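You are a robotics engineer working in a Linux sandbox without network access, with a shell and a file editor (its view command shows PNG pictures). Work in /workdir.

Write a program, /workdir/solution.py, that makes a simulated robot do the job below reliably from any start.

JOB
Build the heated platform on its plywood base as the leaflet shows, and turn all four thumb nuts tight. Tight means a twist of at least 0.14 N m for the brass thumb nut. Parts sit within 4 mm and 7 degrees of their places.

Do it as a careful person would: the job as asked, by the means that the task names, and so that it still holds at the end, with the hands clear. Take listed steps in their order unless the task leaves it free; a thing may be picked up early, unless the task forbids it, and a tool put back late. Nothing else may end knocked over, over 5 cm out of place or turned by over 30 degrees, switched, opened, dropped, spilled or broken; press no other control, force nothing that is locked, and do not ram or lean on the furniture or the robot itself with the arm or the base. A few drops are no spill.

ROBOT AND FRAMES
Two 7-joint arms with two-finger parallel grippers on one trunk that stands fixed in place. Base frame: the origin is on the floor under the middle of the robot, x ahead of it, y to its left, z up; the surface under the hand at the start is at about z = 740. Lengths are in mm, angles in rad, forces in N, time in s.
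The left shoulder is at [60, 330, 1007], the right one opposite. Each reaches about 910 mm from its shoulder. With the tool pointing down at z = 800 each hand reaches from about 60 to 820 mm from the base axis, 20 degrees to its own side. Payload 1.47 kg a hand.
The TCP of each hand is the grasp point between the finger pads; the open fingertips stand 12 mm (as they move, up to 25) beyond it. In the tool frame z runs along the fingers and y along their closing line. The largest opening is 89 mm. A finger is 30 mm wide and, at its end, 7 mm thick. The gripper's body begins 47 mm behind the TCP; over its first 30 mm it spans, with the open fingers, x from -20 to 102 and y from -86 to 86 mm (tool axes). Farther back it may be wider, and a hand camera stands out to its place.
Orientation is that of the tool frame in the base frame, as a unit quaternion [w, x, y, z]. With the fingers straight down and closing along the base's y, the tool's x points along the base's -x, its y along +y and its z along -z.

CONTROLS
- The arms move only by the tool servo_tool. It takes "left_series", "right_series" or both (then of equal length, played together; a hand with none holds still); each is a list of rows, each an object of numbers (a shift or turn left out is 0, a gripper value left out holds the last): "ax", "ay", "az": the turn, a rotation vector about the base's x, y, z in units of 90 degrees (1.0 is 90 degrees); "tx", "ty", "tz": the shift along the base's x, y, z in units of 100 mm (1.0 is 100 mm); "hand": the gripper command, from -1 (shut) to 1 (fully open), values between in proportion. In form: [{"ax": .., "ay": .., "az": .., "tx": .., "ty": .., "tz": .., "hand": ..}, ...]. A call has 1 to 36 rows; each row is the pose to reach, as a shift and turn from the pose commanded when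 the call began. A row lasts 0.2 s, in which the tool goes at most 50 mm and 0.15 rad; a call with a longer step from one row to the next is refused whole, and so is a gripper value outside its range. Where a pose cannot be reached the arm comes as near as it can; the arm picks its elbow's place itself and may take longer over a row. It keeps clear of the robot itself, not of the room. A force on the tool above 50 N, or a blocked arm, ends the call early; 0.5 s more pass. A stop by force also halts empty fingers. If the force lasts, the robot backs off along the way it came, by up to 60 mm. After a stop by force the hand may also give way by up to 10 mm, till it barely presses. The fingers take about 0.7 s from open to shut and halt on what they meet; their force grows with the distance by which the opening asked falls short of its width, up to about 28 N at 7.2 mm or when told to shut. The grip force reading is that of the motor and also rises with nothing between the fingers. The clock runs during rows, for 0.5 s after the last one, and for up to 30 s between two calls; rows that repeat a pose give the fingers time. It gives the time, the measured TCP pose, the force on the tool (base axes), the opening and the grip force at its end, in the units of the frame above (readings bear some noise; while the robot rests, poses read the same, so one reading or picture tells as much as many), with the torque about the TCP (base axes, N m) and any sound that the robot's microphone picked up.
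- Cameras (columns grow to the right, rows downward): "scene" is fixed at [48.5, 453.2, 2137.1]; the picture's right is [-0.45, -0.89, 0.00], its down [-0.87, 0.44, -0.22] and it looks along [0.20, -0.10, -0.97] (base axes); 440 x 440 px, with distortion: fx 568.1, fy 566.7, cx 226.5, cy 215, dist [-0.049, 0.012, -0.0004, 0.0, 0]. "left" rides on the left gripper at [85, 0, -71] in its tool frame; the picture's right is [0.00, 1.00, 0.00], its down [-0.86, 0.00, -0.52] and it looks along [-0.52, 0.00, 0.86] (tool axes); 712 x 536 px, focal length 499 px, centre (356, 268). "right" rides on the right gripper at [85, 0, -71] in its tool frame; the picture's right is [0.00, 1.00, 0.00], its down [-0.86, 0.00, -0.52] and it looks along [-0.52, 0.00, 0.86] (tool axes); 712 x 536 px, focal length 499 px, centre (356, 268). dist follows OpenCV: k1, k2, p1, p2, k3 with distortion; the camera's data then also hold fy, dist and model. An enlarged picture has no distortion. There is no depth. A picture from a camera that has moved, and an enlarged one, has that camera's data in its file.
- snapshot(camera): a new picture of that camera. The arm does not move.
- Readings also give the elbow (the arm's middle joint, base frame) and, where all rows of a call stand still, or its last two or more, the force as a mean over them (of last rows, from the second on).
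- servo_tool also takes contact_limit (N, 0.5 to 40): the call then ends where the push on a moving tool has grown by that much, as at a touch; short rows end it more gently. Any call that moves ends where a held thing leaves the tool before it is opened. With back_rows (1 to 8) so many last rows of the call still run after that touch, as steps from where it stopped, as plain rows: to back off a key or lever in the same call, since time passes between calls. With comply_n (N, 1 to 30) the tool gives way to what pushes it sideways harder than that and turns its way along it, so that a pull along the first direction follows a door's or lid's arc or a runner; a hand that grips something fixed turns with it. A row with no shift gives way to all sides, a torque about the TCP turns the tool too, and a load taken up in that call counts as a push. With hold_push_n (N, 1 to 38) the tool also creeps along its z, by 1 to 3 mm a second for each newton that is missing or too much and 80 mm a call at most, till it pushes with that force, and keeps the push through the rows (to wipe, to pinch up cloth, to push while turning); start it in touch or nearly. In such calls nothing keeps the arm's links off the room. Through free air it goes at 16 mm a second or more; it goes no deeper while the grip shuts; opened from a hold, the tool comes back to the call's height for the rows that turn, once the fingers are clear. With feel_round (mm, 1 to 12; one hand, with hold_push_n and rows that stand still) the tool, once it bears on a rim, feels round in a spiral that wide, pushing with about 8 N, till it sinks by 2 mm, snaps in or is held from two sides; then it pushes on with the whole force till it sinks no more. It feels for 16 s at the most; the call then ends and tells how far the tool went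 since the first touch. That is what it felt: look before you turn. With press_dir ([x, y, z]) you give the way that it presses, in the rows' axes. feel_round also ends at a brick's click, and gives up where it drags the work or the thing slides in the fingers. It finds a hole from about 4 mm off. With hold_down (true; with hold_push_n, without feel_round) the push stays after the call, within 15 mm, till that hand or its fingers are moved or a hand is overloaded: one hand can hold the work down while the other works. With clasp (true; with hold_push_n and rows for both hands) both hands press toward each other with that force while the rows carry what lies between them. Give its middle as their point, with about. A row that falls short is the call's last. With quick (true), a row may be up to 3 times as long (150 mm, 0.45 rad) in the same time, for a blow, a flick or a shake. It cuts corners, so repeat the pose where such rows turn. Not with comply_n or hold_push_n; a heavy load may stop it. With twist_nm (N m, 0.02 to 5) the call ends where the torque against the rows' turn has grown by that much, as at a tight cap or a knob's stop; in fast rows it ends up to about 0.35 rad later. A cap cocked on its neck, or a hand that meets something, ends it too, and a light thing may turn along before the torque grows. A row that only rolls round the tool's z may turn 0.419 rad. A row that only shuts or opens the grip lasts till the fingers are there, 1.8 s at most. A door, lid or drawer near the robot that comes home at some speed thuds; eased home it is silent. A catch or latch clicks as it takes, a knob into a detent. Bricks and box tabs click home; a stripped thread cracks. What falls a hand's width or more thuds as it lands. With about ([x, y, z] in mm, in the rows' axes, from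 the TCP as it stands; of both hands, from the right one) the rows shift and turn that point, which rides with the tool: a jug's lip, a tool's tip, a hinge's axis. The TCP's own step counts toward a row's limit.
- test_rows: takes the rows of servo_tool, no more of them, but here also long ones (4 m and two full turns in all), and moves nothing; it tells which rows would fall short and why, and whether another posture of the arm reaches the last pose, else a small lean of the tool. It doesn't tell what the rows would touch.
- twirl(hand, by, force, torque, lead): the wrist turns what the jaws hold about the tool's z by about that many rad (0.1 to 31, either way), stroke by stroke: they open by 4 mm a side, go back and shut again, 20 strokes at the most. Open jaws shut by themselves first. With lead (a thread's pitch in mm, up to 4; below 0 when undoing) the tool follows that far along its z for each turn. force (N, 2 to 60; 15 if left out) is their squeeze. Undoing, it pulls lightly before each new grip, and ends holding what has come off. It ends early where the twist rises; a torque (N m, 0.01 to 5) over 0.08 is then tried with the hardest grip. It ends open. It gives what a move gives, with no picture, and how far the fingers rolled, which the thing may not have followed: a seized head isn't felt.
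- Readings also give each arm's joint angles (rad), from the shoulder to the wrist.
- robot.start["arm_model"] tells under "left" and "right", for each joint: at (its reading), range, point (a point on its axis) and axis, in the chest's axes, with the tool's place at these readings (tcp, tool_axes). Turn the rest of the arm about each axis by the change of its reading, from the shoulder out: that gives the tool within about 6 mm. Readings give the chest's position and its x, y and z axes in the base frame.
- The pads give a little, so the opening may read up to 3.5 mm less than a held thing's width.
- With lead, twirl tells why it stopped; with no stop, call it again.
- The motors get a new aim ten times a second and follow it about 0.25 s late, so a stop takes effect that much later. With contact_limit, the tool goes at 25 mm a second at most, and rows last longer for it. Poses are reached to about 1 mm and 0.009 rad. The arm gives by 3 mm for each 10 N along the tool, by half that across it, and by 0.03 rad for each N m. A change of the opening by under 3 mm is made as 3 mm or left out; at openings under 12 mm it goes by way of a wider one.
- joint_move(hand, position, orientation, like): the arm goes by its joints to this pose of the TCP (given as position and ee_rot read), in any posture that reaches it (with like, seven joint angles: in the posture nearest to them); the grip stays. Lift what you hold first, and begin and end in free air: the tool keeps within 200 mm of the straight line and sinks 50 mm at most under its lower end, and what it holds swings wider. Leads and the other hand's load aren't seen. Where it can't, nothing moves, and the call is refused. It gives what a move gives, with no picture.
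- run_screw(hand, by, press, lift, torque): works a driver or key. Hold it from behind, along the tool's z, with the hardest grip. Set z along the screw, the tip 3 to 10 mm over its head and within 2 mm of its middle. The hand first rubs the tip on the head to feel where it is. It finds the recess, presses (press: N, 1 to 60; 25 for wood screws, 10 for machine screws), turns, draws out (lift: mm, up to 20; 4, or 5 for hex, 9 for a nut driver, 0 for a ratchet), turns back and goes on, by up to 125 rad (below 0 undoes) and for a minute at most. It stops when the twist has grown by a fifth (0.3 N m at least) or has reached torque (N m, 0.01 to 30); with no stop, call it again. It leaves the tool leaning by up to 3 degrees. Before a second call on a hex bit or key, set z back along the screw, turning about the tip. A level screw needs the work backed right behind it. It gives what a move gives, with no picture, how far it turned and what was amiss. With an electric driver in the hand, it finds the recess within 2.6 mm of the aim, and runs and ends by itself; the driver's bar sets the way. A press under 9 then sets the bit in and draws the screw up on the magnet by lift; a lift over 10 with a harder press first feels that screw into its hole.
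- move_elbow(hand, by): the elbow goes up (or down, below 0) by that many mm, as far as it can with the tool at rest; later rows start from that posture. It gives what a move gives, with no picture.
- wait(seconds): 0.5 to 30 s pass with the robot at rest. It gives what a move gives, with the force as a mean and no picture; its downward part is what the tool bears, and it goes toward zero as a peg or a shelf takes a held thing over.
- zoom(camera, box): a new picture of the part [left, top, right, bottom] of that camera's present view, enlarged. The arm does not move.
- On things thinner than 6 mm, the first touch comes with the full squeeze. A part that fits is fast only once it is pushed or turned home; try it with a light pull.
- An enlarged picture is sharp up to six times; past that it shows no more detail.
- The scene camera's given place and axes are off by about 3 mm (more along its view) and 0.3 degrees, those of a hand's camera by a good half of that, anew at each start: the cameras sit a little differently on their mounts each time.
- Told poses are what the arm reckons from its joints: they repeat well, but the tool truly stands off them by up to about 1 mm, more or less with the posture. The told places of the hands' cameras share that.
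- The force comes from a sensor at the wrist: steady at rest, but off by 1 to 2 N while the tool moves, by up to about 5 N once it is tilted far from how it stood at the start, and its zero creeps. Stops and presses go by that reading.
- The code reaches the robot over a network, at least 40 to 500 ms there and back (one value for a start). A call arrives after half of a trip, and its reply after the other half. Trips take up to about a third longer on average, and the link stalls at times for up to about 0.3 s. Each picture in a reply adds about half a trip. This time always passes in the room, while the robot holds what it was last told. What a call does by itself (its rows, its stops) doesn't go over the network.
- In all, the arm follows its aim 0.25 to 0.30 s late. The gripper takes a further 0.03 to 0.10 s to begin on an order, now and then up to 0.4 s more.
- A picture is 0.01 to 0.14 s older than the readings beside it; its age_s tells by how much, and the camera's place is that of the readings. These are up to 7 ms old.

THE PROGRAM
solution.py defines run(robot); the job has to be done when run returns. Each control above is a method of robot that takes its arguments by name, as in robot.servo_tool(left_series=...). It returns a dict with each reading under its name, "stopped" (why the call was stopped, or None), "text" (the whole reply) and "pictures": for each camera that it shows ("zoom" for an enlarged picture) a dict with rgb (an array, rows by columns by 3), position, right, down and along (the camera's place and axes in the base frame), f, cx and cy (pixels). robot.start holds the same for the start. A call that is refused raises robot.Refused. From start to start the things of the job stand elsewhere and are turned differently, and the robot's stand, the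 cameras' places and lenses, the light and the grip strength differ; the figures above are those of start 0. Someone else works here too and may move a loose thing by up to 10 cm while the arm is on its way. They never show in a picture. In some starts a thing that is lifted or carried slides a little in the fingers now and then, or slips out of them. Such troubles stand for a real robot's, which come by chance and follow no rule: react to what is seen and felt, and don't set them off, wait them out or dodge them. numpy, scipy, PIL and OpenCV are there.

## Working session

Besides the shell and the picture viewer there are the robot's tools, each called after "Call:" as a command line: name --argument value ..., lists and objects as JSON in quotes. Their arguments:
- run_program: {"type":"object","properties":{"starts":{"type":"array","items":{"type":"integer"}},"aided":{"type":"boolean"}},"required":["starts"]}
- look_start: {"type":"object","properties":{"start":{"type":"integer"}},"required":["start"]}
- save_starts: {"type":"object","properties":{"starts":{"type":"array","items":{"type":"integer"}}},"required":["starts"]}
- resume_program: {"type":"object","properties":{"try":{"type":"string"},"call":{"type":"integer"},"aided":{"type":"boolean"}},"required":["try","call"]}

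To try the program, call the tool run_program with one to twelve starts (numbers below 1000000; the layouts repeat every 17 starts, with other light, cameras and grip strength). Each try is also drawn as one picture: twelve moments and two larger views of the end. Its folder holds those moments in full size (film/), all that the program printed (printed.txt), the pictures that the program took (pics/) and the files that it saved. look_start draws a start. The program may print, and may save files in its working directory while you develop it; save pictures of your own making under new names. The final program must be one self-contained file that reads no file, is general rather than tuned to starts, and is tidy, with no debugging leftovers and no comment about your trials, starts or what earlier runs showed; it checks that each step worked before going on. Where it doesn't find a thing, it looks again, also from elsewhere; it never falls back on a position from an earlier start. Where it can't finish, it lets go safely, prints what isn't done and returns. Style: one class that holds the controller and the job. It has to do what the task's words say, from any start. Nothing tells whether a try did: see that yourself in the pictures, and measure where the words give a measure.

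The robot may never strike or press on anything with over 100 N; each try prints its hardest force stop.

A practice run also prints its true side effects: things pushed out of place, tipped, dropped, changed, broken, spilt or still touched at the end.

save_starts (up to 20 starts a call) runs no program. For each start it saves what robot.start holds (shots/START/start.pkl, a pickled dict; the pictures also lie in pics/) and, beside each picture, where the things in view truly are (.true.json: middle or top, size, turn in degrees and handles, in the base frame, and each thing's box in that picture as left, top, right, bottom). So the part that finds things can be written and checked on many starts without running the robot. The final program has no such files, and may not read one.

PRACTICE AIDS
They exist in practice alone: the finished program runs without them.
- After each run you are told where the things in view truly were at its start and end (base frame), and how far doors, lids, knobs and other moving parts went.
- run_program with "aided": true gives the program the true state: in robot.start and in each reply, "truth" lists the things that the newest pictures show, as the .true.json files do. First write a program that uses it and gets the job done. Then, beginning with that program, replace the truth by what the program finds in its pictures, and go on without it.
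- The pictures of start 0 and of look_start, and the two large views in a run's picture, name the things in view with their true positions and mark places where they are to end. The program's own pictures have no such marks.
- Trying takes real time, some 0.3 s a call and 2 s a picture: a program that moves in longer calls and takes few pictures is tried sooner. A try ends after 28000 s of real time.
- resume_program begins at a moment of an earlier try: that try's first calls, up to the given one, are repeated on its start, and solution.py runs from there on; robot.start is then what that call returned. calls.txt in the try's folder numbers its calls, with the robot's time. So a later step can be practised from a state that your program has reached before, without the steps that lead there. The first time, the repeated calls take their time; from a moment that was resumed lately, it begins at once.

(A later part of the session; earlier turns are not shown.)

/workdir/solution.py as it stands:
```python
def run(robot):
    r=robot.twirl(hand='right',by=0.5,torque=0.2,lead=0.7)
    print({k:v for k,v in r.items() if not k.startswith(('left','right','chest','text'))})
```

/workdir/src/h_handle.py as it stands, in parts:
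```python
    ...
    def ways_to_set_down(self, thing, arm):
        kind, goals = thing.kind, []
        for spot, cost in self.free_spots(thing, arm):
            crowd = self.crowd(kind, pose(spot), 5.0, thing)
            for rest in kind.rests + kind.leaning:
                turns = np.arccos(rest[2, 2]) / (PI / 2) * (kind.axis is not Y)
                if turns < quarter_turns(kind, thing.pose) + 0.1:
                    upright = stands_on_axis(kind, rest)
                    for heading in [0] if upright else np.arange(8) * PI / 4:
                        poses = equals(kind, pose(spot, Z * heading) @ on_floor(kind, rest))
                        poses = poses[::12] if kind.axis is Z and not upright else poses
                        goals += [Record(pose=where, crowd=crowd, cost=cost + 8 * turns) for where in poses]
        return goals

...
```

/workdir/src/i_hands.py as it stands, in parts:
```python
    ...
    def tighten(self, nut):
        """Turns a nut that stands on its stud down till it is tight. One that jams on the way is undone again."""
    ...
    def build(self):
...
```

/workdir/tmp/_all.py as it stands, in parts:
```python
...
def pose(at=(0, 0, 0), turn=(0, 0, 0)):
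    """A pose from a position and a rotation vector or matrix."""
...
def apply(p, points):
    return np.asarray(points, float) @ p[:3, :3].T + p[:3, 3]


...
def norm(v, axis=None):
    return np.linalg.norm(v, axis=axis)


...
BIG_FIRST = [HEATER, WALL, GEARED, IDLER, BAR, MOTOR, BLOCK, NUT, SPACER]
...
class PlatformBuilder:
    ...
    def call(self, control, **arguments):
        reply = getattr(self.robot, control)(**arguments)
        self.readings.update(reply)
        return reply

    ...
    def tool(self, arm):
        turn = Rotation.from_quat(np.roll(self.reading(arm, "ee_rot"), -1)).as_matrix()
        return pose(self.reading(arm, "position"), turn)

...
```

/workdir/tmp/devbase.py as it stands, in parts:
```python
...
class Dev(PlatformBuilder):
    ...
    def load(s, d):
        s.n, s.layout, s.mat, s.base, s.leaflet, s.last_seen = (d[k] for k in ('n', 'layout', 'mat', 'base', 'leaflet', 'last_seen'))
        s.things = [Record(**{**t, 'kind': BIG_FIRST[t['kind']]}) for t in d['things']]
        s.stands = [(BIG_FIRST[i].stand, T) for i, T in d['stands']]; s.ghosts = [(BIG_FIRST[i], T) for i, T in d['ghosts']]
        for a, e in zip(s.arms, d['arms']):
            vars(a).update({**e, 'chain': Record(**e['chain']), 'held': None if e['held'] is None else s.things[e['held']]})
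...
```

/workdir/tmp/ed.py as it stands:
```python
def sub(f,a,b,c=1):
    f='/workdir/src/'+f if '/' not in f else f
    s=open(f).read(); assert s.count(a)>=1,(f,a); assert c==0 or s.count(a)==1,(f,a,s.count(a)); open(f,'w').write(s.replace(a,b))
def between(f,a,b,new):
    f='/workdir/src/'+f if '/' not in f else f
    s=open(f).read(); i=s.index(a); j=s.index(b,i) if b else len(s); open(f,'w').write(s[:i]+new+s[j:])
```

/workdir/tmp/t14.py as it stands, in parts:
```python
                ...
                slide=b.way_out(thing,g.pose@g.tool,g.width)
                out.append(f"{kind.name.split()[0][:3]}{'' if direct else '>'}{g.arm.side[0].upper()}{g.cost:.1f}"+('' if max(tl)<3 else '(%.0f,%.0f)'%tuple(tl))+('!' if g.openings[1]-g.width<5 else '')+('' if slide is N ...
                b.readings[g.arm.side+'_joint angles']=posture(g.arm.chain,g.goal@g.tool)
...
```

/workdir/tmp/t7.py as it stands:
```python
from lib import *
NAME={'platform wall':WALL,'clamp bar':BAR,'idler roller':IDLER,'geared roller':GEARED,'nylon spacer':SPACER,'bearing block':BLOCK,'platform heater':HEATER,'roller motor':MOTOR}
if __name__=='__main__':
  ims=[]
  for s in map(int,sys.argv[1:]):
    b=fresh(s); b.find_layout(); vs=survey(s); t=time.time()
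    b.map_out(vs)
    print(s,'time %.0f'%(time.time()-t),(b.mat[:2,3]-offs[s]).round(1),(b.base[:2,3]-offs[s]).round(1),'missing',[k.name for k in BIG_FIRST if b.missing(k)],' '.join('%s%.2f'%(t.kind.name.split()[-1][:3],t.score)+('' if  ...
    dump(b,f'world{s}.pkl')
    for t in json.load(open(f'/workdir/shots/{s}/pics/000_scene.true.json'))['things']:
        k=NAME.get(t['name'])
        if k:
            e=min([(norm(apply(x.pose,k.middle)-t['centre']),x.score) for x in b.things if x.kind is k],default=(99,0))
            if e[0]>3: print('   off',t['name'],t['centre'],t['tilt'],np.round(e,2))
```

```bash
cd /workdir/tmp; export OMP_NUM_THREADS=1; python3 -c "import lib"; time (timeout 560 python3 t7.py 0 1 2 3 4 5 6 7 > o1 2>&1 & sleep 3; timeout 560 python3 t7.py 8 9 10 11 12 13 14 15 16 > o2 2>&1; wait); cat o1 o2
```

```text
0 time 38 [402.7 289.9] [423.1 302.6] missing [] rol0.79 rol0.79 5
1 time 31 [402.8 289.2] [422.8 301.9] missing [] blo0.93/90 blo0.82/90 5
2 time 25 [402.6 290.2] [422.9 303.7] missing [] blo0.81/90 5
3 time 23 [402.7 291.1] [422.7 303.7] missing []  5
4 time 23 [404.  289.7] [424.1 302.2] missing [] rol0.76 bar0.77 spa0.80 5
5 time 42 [403.9 290.5] [423.4 304.3] missing ['clamp bar'] bar0.72 nut0.79/90 5
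   off clamp bar [420.0, 179.0, 755.0] 0 [135.71   0.72]
6 time 24 [403.8 290. ] [423.9 303.2] missing [] blo0.93/90 5
7 time 34 [403.6 290.2] [423.4 302.4] missing [] rol0.79 bar0.76 blo0.92/90 nut0.90/90 5
8 time 65 [403.  289.4] [423.3 303.1] missing [] bar0.78 blo0.79 bar0.71 5
9 time 36 [403.  290.2] [423.1 301.9] missing []  4
10 time 26 [402.4 290.3] [421.6 303.7] missing [] rol0.79 5
11 time 21 [402.9 289.7] [422.9 303.7] missing []  5
12 time 37 [402.9 289.4] [423.2 302.8] missing ['motor']  5
   off roller motor [360.0, -108.0, 764.0] 13 [99  0]
13 time 27 [403.6 290.9] [423.7 304. ] missing [] blo0.84/90 5
14 time 44 [403.5 288.9] [422.9 302.3] missing ['motor'] spa0.99/90 bar0.75 5
   off roller motor [418.0, -43.0, 765.0] 0 [99  0]
15 time 21 [403.2 290.2] [422.7 303.2] missing [] wal0.78 rol0.78 rol0.79 bar0.80 5
16 time 25 [402.6 291.3] [422.4 303.7] missing [] nut0.77 nut0.73 5
real	5m31.416s
user	7m45.476s
sys	0m34.388s
```

```bash
cd /workdir/tmp; cat > t24.py <<'E'
from lib import *
from t7 import NAME
R={};Zs={}
for s in range(17):
    tr=json.load(open(f'/workdir/shots/{s}/pics/000_scene.true.json'))['things']
    for j,f in enumerate((f'oldworld/world{s}.pkl',f'world{s}.pkl')):
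        for i,T,sc in pickle.load(open(f,'rb'))['things']:
            k=BIG_FIRST[i]; R.setdefault(k.name,([],[]))[j].append(sc)
            for t in tr:
                if NAME.get(t['name']) is k and norm(apply(T,k.middle)-t['centre'])<8: Zs.setdefault(k.name,([],[]))[j].append(apply(T,k.middle)[2]-t['centre'][2])
for k,(a,b) in R.items(): print(f'{k:14}',len(a),len(b),np.percentile(a,[0,10,50]),np.percentile(b,[0,10,50]),*[np.percentile(z,[0,50,100]).round(1) for z in Zs.get(k,())])
E
python3 t24.py
```

```text
heater         17 17 [0.892 0.924 0.976] [0.91  0.939 0.96 ] [-1.5 -1.  -0.2] [-0.7 -0.5 -0.2]
wall           34 34 [0.801 0.848 0.886] [0.781 0.836 0.881] [-0.8 -0.2  0.5] [-0.9  0.3  0.5]
geared roller  17 17 [0.775 0.79  0.817] [0.781 0.791 0.813] [-1.3 -1.1 -0.4] [-0.6 -0.5 -0.2]
idler roller   17 17 [0.761 0.814 0.844] [0.763 0.792 0.841] [-1.6 -1.3 -0.8] [-0.7 -0.6 -0.4]
clamp bar      34 33 [0.707 0.742 0.939] [0.712 0.765 0.958] [-1.2 -0.9 -0.3] [-0.4 -0.2 -0. ]
motor          16 15 [0.741 0.791 0.881] [0.816 0.852 0.895] [-1.5 -0.9 -0.5] [-0.3 -0.2 -0. ]
bearing block  68 68 [0.788 0.856 0.922] [0.787 0.84  0.925] [-1.3 -1.   0.5] [-0.3 -0.1  0.5]
thumb nut      68 68 [0.725 0.888 0.954] [0.734 0.891 0.945]
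spacer         68 68 [0.829 0.942 0.971] [0.795 0.933 0.971] [-1.3 -1.   1. ] [-0.3 -0.2  1. ]
```

```bash
cd /workdir/tmp; cp oldworld/world5.pkl oldworld/world14.pkl .; export OMP_NUM_THREADS=1; time (timeout 560 python3 t14.py 0 1 2 3 4 5 6 7 > o1 2>&1 & sleep 3; timeout 560 python3 t14.py 8 9 10 11 12 13 14 15 16 > o2 2>&1; wait); cat o1 o2 | sed -E 's/ [a-z]{3}L[0-3]\.[0-9]( |$)/ ./g; s/\.[a-z]{3}L[0-3]\.[0-9]( |$)/../g'
```

```text
0 29s 3.3 ..................geaL3.2(0,15) idlL3.0(0,30)
1 37s 5.1 ........bea>L7.7(30,60) .bea>L7.1(30,60) ...claL5.1 .....geaR3.2(0,15) idlL2.9(0,30)
2 40s 6.4 .....walR2.1 ...bea>L8.3(30,60) beaR2.1 motR3.2 .claR2.0 claR2.1 ....geaL3.1(0,15) idlL2.9(0,30)
3 26s 3.2 ..................geaL3.0(0,15) idlL2.8(0,30)
4 26s 3.6 .......beaL8.2(30,30) ..........geaR3.2(0,15) idlL2.9(0,30)
5 37s 10.3 .................thu>L9.6(30,15) thuL3.7(15,30) geaL3.3(0,15) idlL2.8(0,30)
6 51s 8.0 .....walR2.1 ...bea>L7.7(30,60) .motR3.1 .......geaR3.1(0,15) idlL2.9(0,30)
7 60s 12.4 .........bea>L10.7 bea>L6.8(30,60) ........thu>L10.6(45,0) thuL3.8(15,30) geaL3.1(0,15) idlL2.8(0,30)
8 31s 3.5 .....walR2.1 ....motR3.0 .......geaR3.0(0,15) idlL3.0(0,30)
9 25s 3.3 ..................geaL3.2(0,15) idlL2.8(0,30)
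10 25s 3.6 ..................geaL3.2(0,15) idlL2.8(0,30)
11 30s 3.5 ....walL3.8(15,15) walL3.9(15,15) ......claL5.6 slide[ 67. -27.  -0.] .....geaL3.2(0,15) idlL2.8(0,30)
12 26s 3.5 ..........mot? .......geaL2.4(0,15) idlL2.9(0,30)
13 37s 4.9 .....walR9.2(30,30) ...bea>L13.2(15,15) bea>L8.2(45,45) .motL4.2(15,15) ....thuL3.8(15,15) thuL4.0(15,15) .geaL3.2(0,15) idlL2.8(0,30)
14 108s 17.4 ...spa>L12.0 spa>L10.8 spa>L10.3 spa>L10.8 spa>L10.3 ..............geaL3.1(0,15) idlL2.8(0,30)
15 37s 4.6 .................thuR2.8 geaL3.1(0,15) idlL2.9(0,30)
16 28s 4.0 ..................geaL3.2(0,15) idlL2.8(0,30)
real	5m51.728s
user	9m21.548s
sys	0m19.502s
```

```bash
cd /workdir/tmp; python3 - <<'E'
from ed import *
sub('h_handle.py','cost + 8 * turns','cost + 12 * turns')
sub('/workdir/tmp/t14.py',"+('!' if","+(f' tool{g.tool[:3,3].round()} at{g.pose[:3,3].round()} to{g.goal[:3,3].round()}' if g.cost>5 else '')+('!' if")
E
export OMP_NUM_THREADS=1; time (timeout 560 python3 t14.py 4 13 7 > o1 2>&1 & sleep 3; timeout 560 python3 t14.py 14 5 1 > o2 2>&1; wait); cat o1 o2 | sed -E 's/ [a-z]{3}L[0-3]\.[0-9]( |$)/ ./g; s/\.[a-z]{3}L[0-3]\.[0-9]( |$)/../g'
```

```text
4 39s 6.4 .......beaL8.2(30,30) tool[-13.   0.  34.] at[437. 484. 761.] to[536. 230. 775.] ..........geaR3.2(0,15) idlL2.9(0,30)
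13 59s 7.8 .....walR9.2(30,30) tool[-80.   0.  31.] at[731. -21. 760.] to[562. 254. 759.] ...bea>L17.2(15,15) tool[ 0. 22. 13.] at[771. 432. 747.] to[523. 487. 756.] bea>L8.2(45,45) tool[ 0. 23. 19.] at[523. 487. 756.] to[508. 561. 761.] .motL4.2(15,15) ....thuL3.8(15,15) thuL4.0(15,15) .geaL3.2(0,15) idlL2.8(0,30)
7 52s 8.8 .........bea>L14.7 tool[-18.   0.   0.] at[680. 609. 750.] to[423. 636. 760.] bea>L6.8(30,60) tool[-20.   0.  15.] at[423. 636. 760.] to[423. 711. 761.] ........thu>L12.6(45,0) tool[ 0. 19.  2.] at[460. -11. 751.] to[466.  56. 761.] thuL3.8(15,30) geaL3.1(0,15) idlL2.8(0,30)
14 71s 14.9 ...spa>L16.0 tool[  0.  18. -12.] at[451. 742. 748.] to[487. 674. 757.] spa>L11.7(30,60) tool[  0. -21.  16.] at[487. 674. 757.] to[473. 108. 760.] ...............geaL3.1(0,15) idlL2.8(0,30)
5 48s 15.5 .................thu>L11.6(30,15) tool[  0. -22.   2.] at[ 489. -113.  751.] to[487. -44. 760.] thuL3.7(15,30) geaL3.3(0,15) idlL2.8(0,30)
1 37s 5.6 ........bea>L7.7(30,60) tool[ 0. 23. 17.] at[492. 640. 746.] to[422. 574. 761.] .bea>L7.1(30,60) tool[-20.   0.  15.] at[435. 655. 750.] to[422. 574. 761.] ...claL5.1 tool[-45.   0.  22.] at[466. 375. 755.] to[569. 252. 788.] .....geaR3.2(0,15) idlL2.9(0,30)
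real	2m40.429s
user	3m57.611s
sys	0m7.808s
```

```bash
cd /workdir; cat > tmp/equick.py <<'E'

def run(robot):
    b = Dev(robot); b.tries = 7
    b.skip = lambda nut: sum(t.kind is NUT and t.seat is not None for t in b.things) != 2
    b.build()
E
./mk tmp/equick.py; python3 -m pyflakes solution.py 2>/dev/null | head
```

```text
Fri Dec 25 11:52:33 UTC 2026
```

Call:
run_program --starts '[30,48,33,28]' --aided true

```text
start 30: the program ran to its end; ended at 765 s after 365 calls; force stops 0; side effects: none; picture: runs/014_start30/film.png
truly, at the start (base frame, mm): platform wall middle [731.0, 502.0, 767.0], turned -90.0 degrees; clamp bar middle [507.0, 359.0, 755.0], turned -67.0 degrees; idler roller middle [608.0, 405.0, 769.0], turned -90.0 degrees; platform wall middle [731.0, -22.0, 767.0], turned -90.0 degrees; clamp bar middle [475.0, 129.0, 755.0], turned -87.0 degrees; geared roller middle [613.0, 75.0, 769.0], turned -90.0 degrees; nylon spacer middle [533.0, 472.0, 761.0], turned -40.0 degrees; bearing block middle [770.0, 431.0, 746.0], turned -130.0 degrees; nylon spacer middle [542.0, 625.0, 761.0], turned -144.0 degrees; bearing block middle [527.0, 510.0, 761.0], turned -173.0 degrees; nylon spacer middle [489.0, 585.0, 761.0], turned -90.0 degrees; bearing block middle [613.0, 439.0, 761.0], turned -46.0 degrees; nylon spacer middle [489.0, 535.0, 761.0], turned -90.0 degrees; bearing block middle [544.0, 552.0, 761.0], turned -121.0 degrees; platform heater middle [639.0, 550.0, 768.0], turned -90.0 degrees; roller motor middle [621.0, -115.0, 765.0], turned 25.0 degrees
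truly, at the end (base frame, mm): platform wall middle [685.0, 253.0, 767.0], turned -90.0 degrees; clamp bar middle [669.0, 254.0, 788.0], turned -90.0 degrees; idler roller middle [624.0, 326.0, 779.0], turned -90.0 degrees; platform wall middle [561.0, 255.0, 767.0], turned -90.0 degrees; clamp bar middle [577.0, 255.0, 789.0], turned -90.0 degrees; geared roller middle [627.0, 182.0, 779.0], turned -90.0 degrees; nylon spacer middle [669.0, 300.0, 771.0], turned -31.0 degrees; bearing block middle [561.0, 182.0, 776.0], turned 90.0 degrees; bearing block middle [685.0, 181.0, 776.0], turned 90.0 degrees; nylon spacer middle [577.0, 300.0, 771.0], turned -153.0 degrees; bearing block middle [685.0, 326.0, 776.0], turned -90.0 degrees; nylon spacer middle [668.0, 209.0, 771.0], turned -93.0 degrees; bearing block middle [561.0, 327.0, 776.0], turned -90.0 degrees; platform heater middle [623.0, 254.0, 790.0], turned -91.0 degrees; roller motor middle [668.0, 153.0, 775.0], turned -90.0 degrees; brass thumb nut middle [577.0, 300.0, 804.0], turned -88.0 degrees
[10 22s] survey missing [] base [622.15 253.57 758.82] r[  0.    -0.   -89.92] real 80
The platform is built.

start 48: the program ran to its end; ended at 961 s after 465 calls; force stops 0; side effects: none; picture: runs/014_start48/film.png
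truly, at the start (base frame, mm): platform wall middle [681.0, 602.0, 767.0], turned -90.0 degrees; clamp bar middle [432.0, 437.0, 755.0], turned 66.0 degrees; idler roller middle [558.0, 505.0, 769.0], turned -90.0 degrees; platform wall middle [681.0, 78.0, 767.0], turned -90.0 degrees; clamp bar middle [418.0, 205.0, 755.0], turned -170.0 degrees; geared roller middle [564.0, 175.0, 769.0], turned -90.0 degrees; nylon spacer middle [450.0, 744.0, 747.0], turned -18.0 degrees; bearing block middle [717.0, 532.0, 751.0], turned 98.0 degrees; nylon spacer middle [505.0, 612.0, 761.0], turned -66.0 degrees; bearing block middle [558.0, 553.0, 761.0], turned 174.0 degrees; nylon spacer middle [476.0, 540.0, 761.0], turned -166.0 degrees; bearing block middle [439.0, 630.0, 761.0], turned -16.0 degrees; nylon spacer middle [488.0, 680.0, 761.0], turned 62.0 degrees; bearing block middle [443.0, 575.0, 761.0], turned 0.0 degrees; platform heater middle [589.0, 650.0, 768.0], turned -90.0 degrees; roller motor middle [418.0, -43.0, 765.0], turned 145.0 degrees
truly, at the end (base frame, mm): platform wall middle [636.0, 353.0, 767.0], turned -90.0 degrees; clamp bar middle [620.0, 352.0, 788.0], turned 90.0 degrees; idler roller middle [575.0, 425.0, 779.0], turned -90.0 degrees; platform wall middle [512.0, 353.0, 767.0], turned -90.0 degrees; clamp bar middle [528.0, 353.0, 789.0], turned -90.0 degrees; geared roller middle [579.0, 281.0, 779.0], turned -90.0 degrees; nylon spacer middle [528.0, 307.0, 771.0], turned 98.0 degrees; bearing block middle [636.0, 425.0, 776.0], turned 90.0 degrees; nylon spacer middle [620.0, 307.0, 771.0], turned -124.0 degrees; bearing block middle [636.0, 281.0, 776.0], turned 90.0 degrees; nylon spacer middle [620.0, 399.0, 771.0],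 turned -168.0 degrees; bearing block middle [512.0, 281.0, 776.0], turned -90.0 degrees; nylon spacer middle [528.0, 399.0, 771.0], turned -1.0 degrees; bearing block middle [512.0, 425.0, 776.0], turned -90.0 degrees; platform heater middle [574.0, 353.0, 790.0], turned -90.0 degrees; roller motor middle [619.0, 252.0, 775.0], turned -90.0 degrees
[10 22s] survey missing ['geared roller', 'motor'] base [572.44 353.92 758.8 ] r[  0.    -0.   -90.09] real 99
[25 81s] HUNT ['geared roller', 'motor'] -> ['motor'] [('geared roller', '[557.73 176.5  768.26] r[  0.    -0.   -90.19]', np.float64(0.83))] 59s
[304 546s] HUNT ['motor'] -> [] [('motor', '[422.41 -36.66 749.73] r[  0.01   0.   144.87]', np.float64(0.91))] 117s
The platform is built.

start 33: the program ran to its end; ended at 907 s after 379 calls; force stops 0; side effects: none; picture: runs/014_start33/film.png
truly, at the start (base frame, mm): platform wall middle [631.0, 602.0, 767.0], turned -90.0 degrees; clamp bar middle [377.0, 457.0, 755.0], turned -120.0 degrees; idler roller middle [508.0, 505.0, 769.0], turned -90.0 degrees; platform wall middle [631.0, 78.0, 767.0], turned -90.0 degrees; clamp bar middle [385.0, 264.0, 755.0], turned -90.0 degrees; geared roller middle [513.0, 175.0, 769.0], turned -90.0 degrees; nylon spacer middle [400.0, 729.0, 761.0], turned -108.0 degrees; bearing block middle [667.0, 557.0, 751.0], turned -136.0 degrees; nylon spacer middle [503.0, 575.0, 761.0], turned 120.0 degrees; bearing block middle [402.0, 543.0, 761.0], turned -113.0 degrees; nylon spacer middle [466.0, 662.0, 761.0], turned -98.0 degrees; bearing block middle [453.0, 575.0, 761.0], turned -96.0 degrees; nylon spacer middle [421.0, 668.0, 761.0], turned -34.0 degrees; bearing block middle [432.0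, 627.0, 761.0], turned 124.0 degrees; platform heater middle [539.0, 650.0, 768.0], turned -90.0 degrees; roller motor middle [392.0, 16.0, 765.0], turned -116.0 degrees
truly, at the end (base frame, mm): platform wall middle [586.0, 352.0, 767.0], turned -91.0 degrees; clamp bar middle [570.0, 352.0, 788.0], turned -90.0 degrees; idler roller middle [508.0, 505.0, 769.0], turned -90.0 degrees; platform wall middle [462.0, 353.0, 767.0], turned -91.0 degrees; clamp bar middle [478.0, 353.0, 789.0], turned -90.0 degrees; geared roller middle [514.0, 175.0, 769.0], turned -90.0 degrees; nylon spacer middle [477.0, 307.0, 771.0], turned 153.0 degrees; bearing block middle [587.0, 424.0, 776.0], turned -91.0 degrees; nylon spacer middle [570.0, 398.0, 771.0], turned 89.0 degrees; bearing block middle [585.0, 280.0, 776.0], turned -90.0 degrees; bearing block middle [463.0, 425.0, 776.0], turned -91.0 degrees; nylon spacer middle [479.0, 399.0, 771.0], turned -83.0 degrees; bearing block middle [461.0, 281.0, 776.0], turned 89.0 degrees; platform heater middle [524.0, 353.0, 790.0], turned -91.0 degrees; roller motor middle [568.0, 251.0, 775.0], turned -91.0 degrees; brass thumb nut middle [569.0, 306.0, 800.0], turned 119.0 degrees
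[10 24s] survey missing [] base [523.34 351.91 758.84] r[ -0.     0.   -89.97] real 83
[215 417s] TROUBLE clamp bar it met something on the way down
clamp bar: it met something on the way down
[222 430s] HUNT ['clamp bar'] -> [] [('clamp bar', '[424.54 594.54 754.8 ] r[ -0.02   0.02 -89.48]', np.float64(1.0))] 2s
[360 871s] TROUBLE thumb nut it slipped out of the fingers
thumb nut: it slipped out of the fingers
[362 875s] HUNT ['thumb nut'] -> [] [('thumb nut', '[413.68  -2.01 757.72] r[-0.    0.01  0.  ]', np.float64(0.94))] 4s
[378 902s] TROUBLE thumb nut it did not stay in its seat
thumb nut: it did not stay in its seat
[378 902s] INSTALL thumb nut [ 46.  -46.   41.6] False 151s real 2239
Not fitted: thumb nut, geared roller, idler roller

start 28: the program ran to its end; ended at 879 s after 365 calls; force stops 0; side effects: none; picture: runs/014_start28/film.png
truly, at the start (base frame, mm): platform wall middle [731.0, 602.0, 767.0], turned -90.0 degrees; clamp bar middle [645.0, 493.0, 755.0], turned 158.0 degrees; idler roller middle [608.0, 505.0, 769.0], turned -90.0 degrees; platform wall middle [731.0, 78.0, 767.0], turned -90.0 degrees; clamp bar middle [485.0, 264.0, 755.0], turned -90.0 degrees; geared roller middle [614.0, 175.0, 769.0], turned -90.0 degrees; nylon spacer middle [637.0, 560.0, 761.0], turned -99.0 degrees; bearing block middle [673.0, 575.0, 761.0], turned -90.0 degrees; nylon spacer middle [540.0, 657.0, 761.0], turned -124.0 degrees; bearing block middle [568.0, 724.0, 761.0], turned 126.0 degrees; nylon spacer middle [496.0, 623.0, 761.0], turned -34.0 degrees; bearing block middle [514.0, 583.0, 761.0], turned 174.0 degrees; nylon spacer middle [511.0, 716.0, 761.0], turned -94.0 degrees; bearing block middle [582.0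, 541.0, 761.0], turned -17.0 degrees; platform heater middle [639.0, 650.0, 768.0], turned -90.0 degrees; roller motor middle [509.0, -13.0, 765.0], turned -175.0 degrees
truly, at the end (base frame, mm): platform wall middle [685.0, 352.0, 767.0], turned -90.0 degrees; clamp bar middle [669.0, 352.0, 788.0], turned 90.0 degrees; idler roller middle [623.0, 424.0, 779.0], turned -90.0 degrees; platform wall middle [561.0, 353.0, 767.0], turned -90.0 degrees; clamp bar middle [578.0, 353.0, 789.0], turned -90.0 degrees; geared roller middle [629.0, 280.0, 779.0], turned -90.0 degrees; nylon spacer middle [670.0, 398.0, 771.0], turned -108.0 degrees; bearing block middle [685.0, 424.0, 776.0], turned -90.0 degrees; nylon spacer middle [578.0, 400.0, 771.0], turned -133.0 degrees; bearing block middle [561.0, 281.0, 776.0], turned 90.0 degrees; nylon spacer middle [669.0, 306.0, 771.0], turned -44.0 degrees; bearing block middle [561.0, 425.0, 776.0], turned 90.0 degrees; bearing block middle [685.0, 280.0, 776.0], turned -90.0 degrees; platform heater middle [623.0, 352.0, 790.0], turned -90.0 degrees; roller motor middle [668.0, 252.0, 775.0], turned -90.0 degrees; brass thumb nut middle [576.0, 307.0, 804.0], turned -30.0 degrees
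[10 24s] survey missing [] base [622.52 354.5  758.85] r[ -0.     0.   -89.93] real 77
[102 207s] TROUBLE bearing block it is not where it was
bearing block: it is not where it was
[104 211s] HUNT ['bearing block'] -> [] [('bearing block', '[728.93 517.81 760.81] r[  0.    -0.01 -74.61]', np.float64(0.8))] 4s
[273 644s] TROUBLE tighten it did not get tight
thumb nut: it did not get tight
[282 690s] TROUBLE tighten it jammed on the thread
thumb nut: it jammed on the thread
[290 728s] TROUBLE tighten it jammed on the thread
thumb nut: it jammed on the thread
[302 760s] TROUBLE thumb nut it slipped out of the fingers
thumb nut: it slipped out of the fingers
[304 764s] HUNT ['thumb nut'] -> [] [('thumb nut', '[562.56 -12.44 757.73] r[-0.  0. -0.]', np.float64(0.86))] 4s
The platform is built.
```

```bash
cd /workdir; W=230 ./lg 014_start28 255 305 a
```

```text
[255 485s] l 2r [0. 0. 8.] {cl15} 1.2s -> [664.2 22.3 784.5] F [0. -0.5 0.] o 21.6 28.1 
[256 488s] l 9r [4.91 285.46 59.76] 2.8s -> [668.7 308.3 844.] F [-0.2 -0.5 -0.2] o 21.6 27.9 
[258 488s] measure hold d[-0.02 0.02 -0.1] r[0.01 0.05 -0.] base d[0.26 0.46 -0.13] r[0.2 0.01 -0.12] [0.86 0.9 0.9 0.87 0.81] in base [46.28 45.6 66.94] r[-0.06 -0.23 -20.01] no truth
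[259 492s] l 3r [0.04 0.24 -8.95] {cl8} 4.2s -> [669. 308.5 834.5] F [-0.2 -0.5 0.2] o 21.6 27.4 
[260 494s] l 6r [0.01 0.01 -13.61] {cl4} 2.1s -> [669.2 308.4 824.] F [0.1 -0.7 0.7] o 21.6 28.1 stopped in row 6 
[260 494s] lower left 1.14 d[0.14 -0.14 1.14] r[-0.32 -0.03 -0.03]
[262 494s] measure hold d[-0.17 -0.05 0.05] r[-0.02 -0.14 -0.] base d[-0.61 -0.1 -0.03] r[-0.02 -0. -0.06] [0.91 0.9 0.9 0.9 0.77] in base [45.97 46.64 46.9] r[-0.19 -0.2 -19.98] no truth
[262 494s] fits True d[0.64 0.03 1.1] r[-0.16 0.22 0.]
[263 499s] l 1r [0. 0. 0.] h-0.37 4.4s -> [669.3 308.4 824.] F [-0.1 -0.7 0.4] o 27.5 0.0 
[264 500s] l 3r [0.03 0.16 40.] 1.5s -> [668.8 308.5 864.2] F [0. -0.5 0.6] o 27.5 0.0 
[265 500s] review [0.91] in base [46.08 46.52 46.98] no truth
[265 500s] fits True d[0.52 -0.08 1.18] r[-0.41 0.62 0.]
[266 502s] l 3r [-0.13 -0.3 2.84] h-0.28 2.3s -> [668.5 308.7 867.1] F [0. -0.4 0.1] o 31.7 0.1 
[268 502s] review [0.86] in base [46.02 46.78 47.49] no truth
[269 508s] l 9r [0.68 -0.17 -39.28] {cl7} 5.4s -> [669.8 308.4 827.1] F [0. -0.6 0.4] o 31.7 0.0 
[270 570s] l twirl {'by': 31.0, 'torque': 0.2, 'lead': 0.7} 61.8s -> [667.9 308.2 828.3] F [-0.2 -0.7 0.6] o 33.7 0.0 
[270 570s] TEXT fingers rolled: 18.675 | strokes: 7
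[271 640s] l twirl {'by': 31.0, 'torque': 0.2, 'lead': 0.7} 69.9s -> [668.5 308.1 829.1] F [-0.3 -0.4 0.5] o 33.1 0.1 
[271 640s] TEXT fingers rolled: 18.675 | strokes: 7
[272 642s] l twirl {'by': 17.65, 'torque': 0.2, 'lead': 0.7} 2.9s -> [669.5 308.2 831.3] F [-0.1 -0.7 0.] o 0.0 21.0 the grip shut on nothing
[272 642s] TEXT fingers rolled: 0.0 | strokes: 0 | stopped: the grip shut on nothing
[273 644s] l 3r [-0.07 0.56 40.] 1.5s -> [669.1 308.8 872.1] F [-0.4 -0.4 0.3] o 0.0 21.3 
[273 644s] TROUBLE tighten it did not get tight
[274 646s] l 3r [0.04 -0.45 -3.6] h-0.28 1.9s -> [669.6 307.7 868.6] F [-0.2 -0.7 0.6] o 32.0 0.0 
[277 646s] inspect thumb nut [667.04 307.82 803.55] r[-1.35 1.15 -110.31] d[-3.1 0.22 -2.76] r[0.48 0.85 0.02] [0.25 0.5 0.39 0.26 0.42 0.26 0.24 0.24 0.75 0.82 0.64 0.64] no truth
[277 646s] review [0.25 0.5 0.39 0.26 0.42 0.26 0.24 0.24 0.75 0.82 0.64 0.64] in base [45.83 43.68 44.73] no truth
[278 653s] l 10r [-2.5 -0.18 -43.92] {cl7} 7.0s -> [666.8 308.3 823.7] F [-0.3 -0.6 0.5] o 32.0 0.0 
[279 676s] l twirl {'by': 31.0, 'torque': 0.2, 'lead': 0.7} 23.0s -> [668. 307.6 824.2] F [-0.5 -0.6 0.6] o 32.4 0.1 the twist at the wrist rose to the torque asked for
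[279 676s] TEXT fingers rolled: 1.012 | strokes: 2 | stopped: the twist at the wrist rose to the torque asked for
[280 688s] l twirl {'by': -3.012, 'torque': 0.2, 'lead': -0.7} 12.0s -> [668.3 307.7 824.4] F [-0.3 -0.4 0.3] o 32.0 0.0 
[280 688s] TEXT fingers rolled: -3.019 | strokes: 2
[281 689s] l 1r [0. 0. 0.] h-0.28 1.0s -> [668.3 307.7 824.4] F [-0.1 -0.7 0.] o 32.0 0.1 
[282 690s] l 3r [-0.08 0.01 40.] 1.5s -> [668.6 307.2 864.5] F [-0.3 -0.6 0.2] o 32.0 0.1 
[282 690s] TROUBLE tighten it jammed on the thread
[283 692s] l 3r [-1.18 0.11 -0.15] h-0.28 1.5s -> [667.2 307.8 864.] F [-0.1 -0.8 0.3] o 32.4 0.1 
[285 692s] review [0.8] in base [45.53 43.74 44.96] no truth
[286 697s] l 9r [-0.54 0.34 -40.02] {cl7} 5.2s -> [666.6 307.8 823.3] F [-0.5 -0.9 0.3] o 32.0 0.0 
[287 713s] l twirl {'by': 31.0, 'torque': 0.2, 'lead': 0.7} 15.6s -> [668.4 307.4 823.8] F [-0.5 -0.7 0.5] o 32.0 0.0 the twist at the wrist rose to the torque asked for
[287 713s] TEXT fingers rolled: 2.793 | strokes: 3 | stopped: the twist at the wrist rose to the torque asked for
[288 725s] l twirl {'by': -4.793, 'torque': 0.2, 'lead': -0.7} 12.6s -> [668.6 307.5 823.6] F [-0.5 -1. 0.2] o 33.1 0.0 the twist at the wrist rose to the torque asked for
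[288 725s] TEXT fingers rolled: -0.017 | strokes: 2 | stopped: the twist at the wrist rose to the torque asked for
[289 726s] l 1r [0. 0. 0.] h-0.28 1.1s -> [668.5 307.5 823.6] F [-0.1 -1. 0.4] o 33.1 0.2 
[290 728s] l 3r [0.07 0.04 40.] 1.5s -> [668.6 307.8 864.5] F [-0.4 -0.9 0.3] o 33.1 0.0 
[290 728s] TROUBLE tighten it jammed on the thread
[291 729s] l 3r [-2.09 0.61 0.5] h-0.28 1.4s -> [666.2 308. 864.1] F [-0.1 -1. 0.2] o 33.1 0.1 
[293 729s] review [0.72] in base [45.73 45.33 42.22] no truth
[294 735s] l 10r [1.2 -0.78 -42.24] {cl7} 5.7s -> [667.6 307. 821.6] F [-0.3 -0.9 0.5] o 33.1 0.1 
[295 747s] l twirl {'by': 31.0, 'torque': 0.2, 'lead': 0.7} 11.7s -> [667.9 306.7 822.] F [-0.2 -0.7 0.4] o 32.4 0.1 the twist at the wrist rose to the torque asked for
[295 747s] TEXT fingers rolled: 0.017 | strokes: 2 | stopped: the twist at the wrist rose to the torque asked for
[296 748s] l 3r [0.07 0.04 40.] 1.4s -> [667.8 306.8 861.9] F [-0.2 -0.8 0.6] o 32.4 0.0 
[296 748s] INSTALL thumb nut [46. 46. 41.6] True 274s real 2029
[296 748s] choose thumb nut [565.82 -17.16 757.73] direct left cost 2.7 w 22 open [32.0, 28.0] tool [0. 0. 18.46] r[127.28 127.28 0.] tilts [0, 0] 1.4cpu
[297 752s] l 10r [-102.14 -323.89 -45.81] h-0.28 4.4s -> [565.8 -17.6 816.2] F [-0.3 -0.8 0.2] o 32.4 0.1 
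[298 752s] inspect thumb nut [566.58 -15.74 757.76] r[-0.01 0.01 0.] d[0.76 1.42 0.03] r[0. -0. 0.] [0.82 0.83 0.8 0.34 0.32 0.29] no truth
[299 756s] l 9r [0.77 1.65 -39.98] {cl7} 3.5s -> [566.8 -15.5 776.5] F [-0.3 -0.9 0.4] o 32.4 0.1 
[300 757s] l 1r [0. 0. 0.] h-1.00 1.2s -> [566.6 -15.3 776.3] F [-0.3 -0.9 0.4] o 22.0 27.7 
[301 758s] l 2r [0. 0. 8.] {cl15} 1.3s -> [566.5 -15.2 784.] F [-0.1 -0.8 -0.1] o 22.0 27.4 
[302 760s] l 12r [10.59 415.64 60.54] 1.8s -> [568.3 55.7 845.4] F [-0.5 -0.8 0.7] o 0.0 21.3 stopped in row 4 the held thing left the tool; 
[302 760s] TROUBLE thumb nut it slipped out of the fingers
[303 764s] l 8r [-0. -55.84 109.5] h1.00 3.6s -> [568.3 0.1 954.6] F [-0.4 -0.8 0.3] o 88.7 0.0 
[304 764s] HUNT ['thumb nut'] -> [] [('thumb nut', '[562.56 -12.44 757.73] r[-0. 0. -0.]', np.float64(0.86))] 4s
[304 764s] choose thumb nut [562.56 -12.44 757.73] direct left cost 2.7 w 22 open [32.0, 28.0] tool [0. 0. 18.45] r[127.28 127.28 0.] tilts [0, 0] 1.3cpu
[305 768s] l 5r [-5.74 -12.42 -138.56] h-0.28 4.6s -> [562.8 -12.8 817.2] F [0. -0.9 0.3] o 31.7 0.1 
```

```bash
cd /workdir; W=230 ./lg 014_start33 205 222; echo; W=230 ./lg 014_start33 310 380
```

```text
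[205 395s] inspect clamp bar [385.01 264.39 754.72] r[-0.03 -0. 90.12] d[-0.46 2.16 0.09] r[-0.01 0. 0.09] [0.95 0.95] tr[-0.01 -0.39 0.28] yaw -90.0 tilt 0
[210 404s] measure hold d[-0.2 0.04 0.04] r[0.02 -1.6 -0.05] base d[0.63 -0.09 -0.3] r[0.05 0.04 0.28] [0.71 0.77 0.75 0.58 0.84] in base [-0.35 46.1 63.5] r[2.71 -0.11 179.97] tr[-0.18 -0.66 -1.87] yaw -90.0 tilt 0
[212 411s] l 12r [0. 0.03 -27.8] {cl4} 3.3s -> [569.9 352.7 814.2] F [-0.3 0.3 0.7] o 14.1 28.0 stopped in row 12 
[212 411s] lower left 3.5 d[-0.21 0.16 3.5] r[0.04 0.05 0.02]
[214 413s] measure hold d[-0.67 -0.02 -8.16] r[-0.03 -17.1 0.15] base d[-0.43 -0.38 0.05] r[-0.04 -0.02 0.01] [0.7 0.77 0.75 0.52 0.82] in base [-1.1 46.07 64.67] r[26.8 -0.03 177.86] tr[0.31 -1.07 -10.11] yaw -90.0 tilt 2
[215 417s] l 6r [-0.17 3.08 -10.31] {cl8} 3.7s -> [571.1 358.5 843.4] F [0.1 -0.1 -0.1] o 14.1 28.2 stopped in row 5 
[215 417s] TROUBLE clamp bar it met something on the way down
[218 424s] l 15r [-0.33 0.92 -34.58] {cl3} 2.8s -> [423.8 601.3 785.6] F [0.3 0.3 0.5] o 14.1 28.1 stopped in row 10 
[218 424s] lower left 15.15 d[0.84 -1.58 15.15] r[0.09 -0.09 -0.07]
[222 430s] HUNT ['clamp bar'] -> [] [('clamp bar', '[424.54 594.54 754.8] r[-0.02 0.02 -89.48]', np.float64(1.0))] 2s
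[222 430s] choose clamp bar [377.48 456.12 754.65] direct left cost 2.1 w 14 open [24.0, 20.0] tool [0. 0. 23.06] r[0. 180. 0.] tilts [0, 0] 0.6cpu

[310 758s] inspect thumb nut [373.29 -76.65 744.88] r[-178.32 -0. -1.71] d[-1.83 -0.27 -3.11] r[-178.32 -0. -1.71] [0.47 0.66 0.65 0.7 0.56 0.5 0.74 0.67 0.72 0.57] no truth
[310 758s] choose thumb nut [373.29 -76.65 744.88] RELAY left cost 27.6 w 22 open [32.0, 28.0] tool [0. -0. -22.1] r[-0. -0. -90.] tilts [2, 0] 6.5cpu
[312 767s] inspect thumb nut [373.13 -76.63 744.92] r[-178.32 0.08 -1.71] d[-0.15 0.03 0.04] r[-0. 0. -0.06] [0.72 0.73 0.67 0.71 0.54 0.51 0.72 0.71 0.45 0.71] no truth
[317 777s] measure hold d[-0.16 0.03 -0.17] r[0. 0.1 -0.] base d[0. 0. 0.] r[0. 0. 0.] [0.65 0.6 0.66 0.61] in base [350.56 -112.37 64.63] r[-110.57 141.76 -0.14] no truth
[319 781s] measure hold d[0.01 -0.05 0.03] r[-0. 0.06 0.] base d[0. 0. 0.] r[0. 0. 0.] [0.64 0.65 0.67 0.64] in base [350.74 -112.75 0.8] r[-110.53 141.75 -0.22] no truth
[321 785s] l 3r [0.1 0.05 -6.55] {cl3} 1.7s -> [407.9 4.2 777.7] F [0.2 0.2 1.] o 20.7 27.8 stopped in row 3 
[321 785s] lower left 0.75 d[0.01 0.35 0.75] r[-0.16 0.04 -0.07]
[324 788s] inspect thumb nut [408.22 4.11 755.6] r[-23.16 -178.49 0.26] d[0.25 -0.28 0.05] r[-0. -0. 0.01] [0.71 0.65 0.67 0.65 0.47 0.51 0.68 0.66 0.7 0.56] no truth
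[324 788s] choose thumb nut [408.22 4.11 755.6] RELAY left cost 27.3 w 22 open [32.0, 28.0] tool [0. -0. -21.38] r[-0. -0. -90.] tilts [0, 0] 5.1cpu
[326 797s] inspect thumb nut [408.65 3.61 755.54] r[-23.18 -178.48 0.26] d[0.43 -0.5 -0.05] r[0. 0.01 -0.02] [0.73 0.73 0.67 0.66 0.42 0.39 0.7 0.68 0.72 0.5] no truth
[331 805s] measure hold d[0.05 -0.03 0.04] r[0. -0.44 0.] base d[0. 0. 0.] r[0. 0. 0.] [0.58 0.64 0.62 0.64] in base [275.89 -112.97 63.78] r[156.21 -88.95 -0.21] no truth
[333 810s] measure hold d[0.02 0.01 0.03] r[-0. 0.05 -0.] base d[0. 0. 0.] r[0. 0. 0.] [0.69 0.7 0.68 0.69] in base [276.02 -113.17 -0.25] r[-156.19 88.91 -0.11] no truth
[335 813s] l 3r [0.02 0.04 -6.37] {cl3} 1.7s -> [407.8 78.3 776.9] F [0.1 0.1 1.] o 21.7 28.0 stopped in row 3 
[335 813s] lower left 0.58 d[-0.1 -0.45 0.58] r[-0.09 -0.09 -0.18]
[338 816s] inspect thumb nut [407.67 78.65 755.95] r[46.31 -173.49 -3.48] d[-0.28 0.54 0.56] r[2.13 1.05 -0.01] [0.68 0.66 0.68 0.69 0.39 0.41 0.74 0.71 0.71 0.49] no truth
[338 816s] choose thumb nut [407.67 78.65 755.95] RELAY left cost 27.3 w 22 open [32.0, 28.0] tool [0. -0. -21.38] r[-0. -0. -90.] tilts [2, 0] 7.0cpu
[340 827s] inspect thumb nut [408.28 78.83 756.01] r[46.24 -173.51 -3.48] d[0.62 0.18 0.07] r[0. -0. -0.05] [0.69 0.67 0.7 0.66 0.45 0.45 0.69 0.65 0.7 0.5] no truth
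[345 835s] measure hold d[0.16 0.06 0.18] r[0.02 0.23 -0.] base d[0. 0. 0.] r[0. 0. 0.] [0.63 0.69 0.68 0.63] in base [350.29 -111.98 63.86] r[-166.45 67.34 -0.02] no truth
[347 839s] measure hold d[-0.02 0. -0.04] r[-0. -0.22 0.] base d[0. 0. 0.] r[0. 0. 0.] [0.67 0.69 0.67 0.68] in base [350.22 -112.4 0.21] r[166.46 -67.33 0.29] no truth
[349 843s] l 3r [-0.02 -0.04 -6.46] {cl3} 1.6s -> [408.1 4.3 778.3] F [0.3 0. 1.1] o 20.7 27.6 stopped in row 3 
[349 843s] lower left 1.55 d[-0.03 0.26 1.55] r[0.05 0.09 -0.]
[352 846s] inspect thumb nut [408.14 4.23 756.41] r[69.34 -166.04 -0.13] d[0.22 -0.14 0.05] r[0.01 0.01 -0.] [0.69 0.65 0.65 0.64 0.35 0.35 0.72 0.74 0.71 0.54] no truth
[352 846s] choose thumb nut [408.14 4.23 756.41] RELAY left cost 27.3 w 22 open [32.0, 28.0] tool [0. -0. -21.38] r[-0. -0. -90.] tilts [0, 0] 5.4cpu
[354 855s] inspect thumb nut [408.18 4.63 755.76] r[-178.7 -0. 2.48] d[0.04 0.39 -0.64] r[2.58 -0.84 134.65] [0.64 0.64 0.61 0.68 0.47 0.33 0.68 0.67 0.7 0.48] no truth
[354 855s] choose thumb nut [408.18 4.63 755.76] RELAY left cost 27.3 w 22 open [32.0, 28.0] tool [0. -0. -21.38] r[-0. -0. -90.] tilts [2, 0] 5.1cpu
[356 863s] inspect thumb nut [408.02 4.28 755.82] r[-178.71 -0.12 2.48] d[-0.16 -0.35 0.06] r[-0. -0. 0.08] [0.72 0.73 0.65 0.65 0.32 0.39 0.67 0.66 0.66 0.49] no truth
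[360 871s] l 5r [72.9 0.25 59.19] 1.7s -> [479.4 4. 844.5] F [0.1 -0.3 1.] o 0.0 21.3 stopped in row 5 the held thing left the tool; 
[360 871s] TROUBLE thumb nut it slipped out of the fingers
[362 875s] HUNT ['thumb nut'] -> [] [('thumb nut', '[413.68 -2.01 757.72] r[-0. 0.01 0.]', np.float64(0.94))] 4s
[362 875s] choose thumb nut [413.68 -2.01 757.72] direct left cost 2.7 w 22 open [32.0, 28.0] tool [0. 0. 18.47] r[127.28 127.28 0.] tilts [0, 0] 1.2cpu
[364 880s] inspect thumb nut [413.51 -0.3 756.68] r[0.74 -1.21 0.] d[-0.17 1.71 -1.04] r[0.74 -1.22 0.] [0.61 0.61 0.59 0.47 0.62 0.37 0.69 0.68 0.58 0.66] no truth
[370 890s] measure hold d[-1.79 0.01 2.82] r[-0.01 -1.1 -0.] base d[-0.51 -0.64 0.13] r[-0.14 0.09 0.15] [0.78 0.77 0.76 0.56 0.86] in base [46.61 -45.18 62.61] r[-0.15 -1.33 125.37] no truth
[372 897s] lower left -1.42 d[-0.19 -0.09 -1.42] r[0.19 -0.11 -0.11]
[374 897s] measure hold d[-0.04 0.04 0.01] r[-0. -0.2 -0.] base d[-0.14 0. 0.03] r[0.04 -0.01 0.04] [0.73 0.59 0.58 0.74 0.86] in base [45.99 -45.94 44.38] r[0.13 -0.4 125.35] no truth
[374 897s] fits True d[0.05 0.01 -1.42] r[-0.06 -0.32 -0.]
[378 902s] inspect thumb nut [476.79 307.6 799.67] r[1.16 1.94 34.76] d[-0.22 0.6 -4.84] r[0.49 2.33 -0.05] [0.36 0.5 0.12 0.53 0.43 0.2 0.39 0.3 0.69 0.64 0.55 0.59] no truth
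[378 902s] review [0.36 0.5 0.12 0.53 0.43 0.2 0.39 0.3 0.69 0.64 0.55 0.59] in base [45.38 -46.21 39.54] no truth
[378 902s] fits False d[-0.21 0.62 -6.26] r[0.48 2.11 0.]
[378 902s] TROUBLE thumb nut it did not stay in its seat
[378 902s] INSTALL thumb nut [46. -46. 41.6] False 151s real 2239
```

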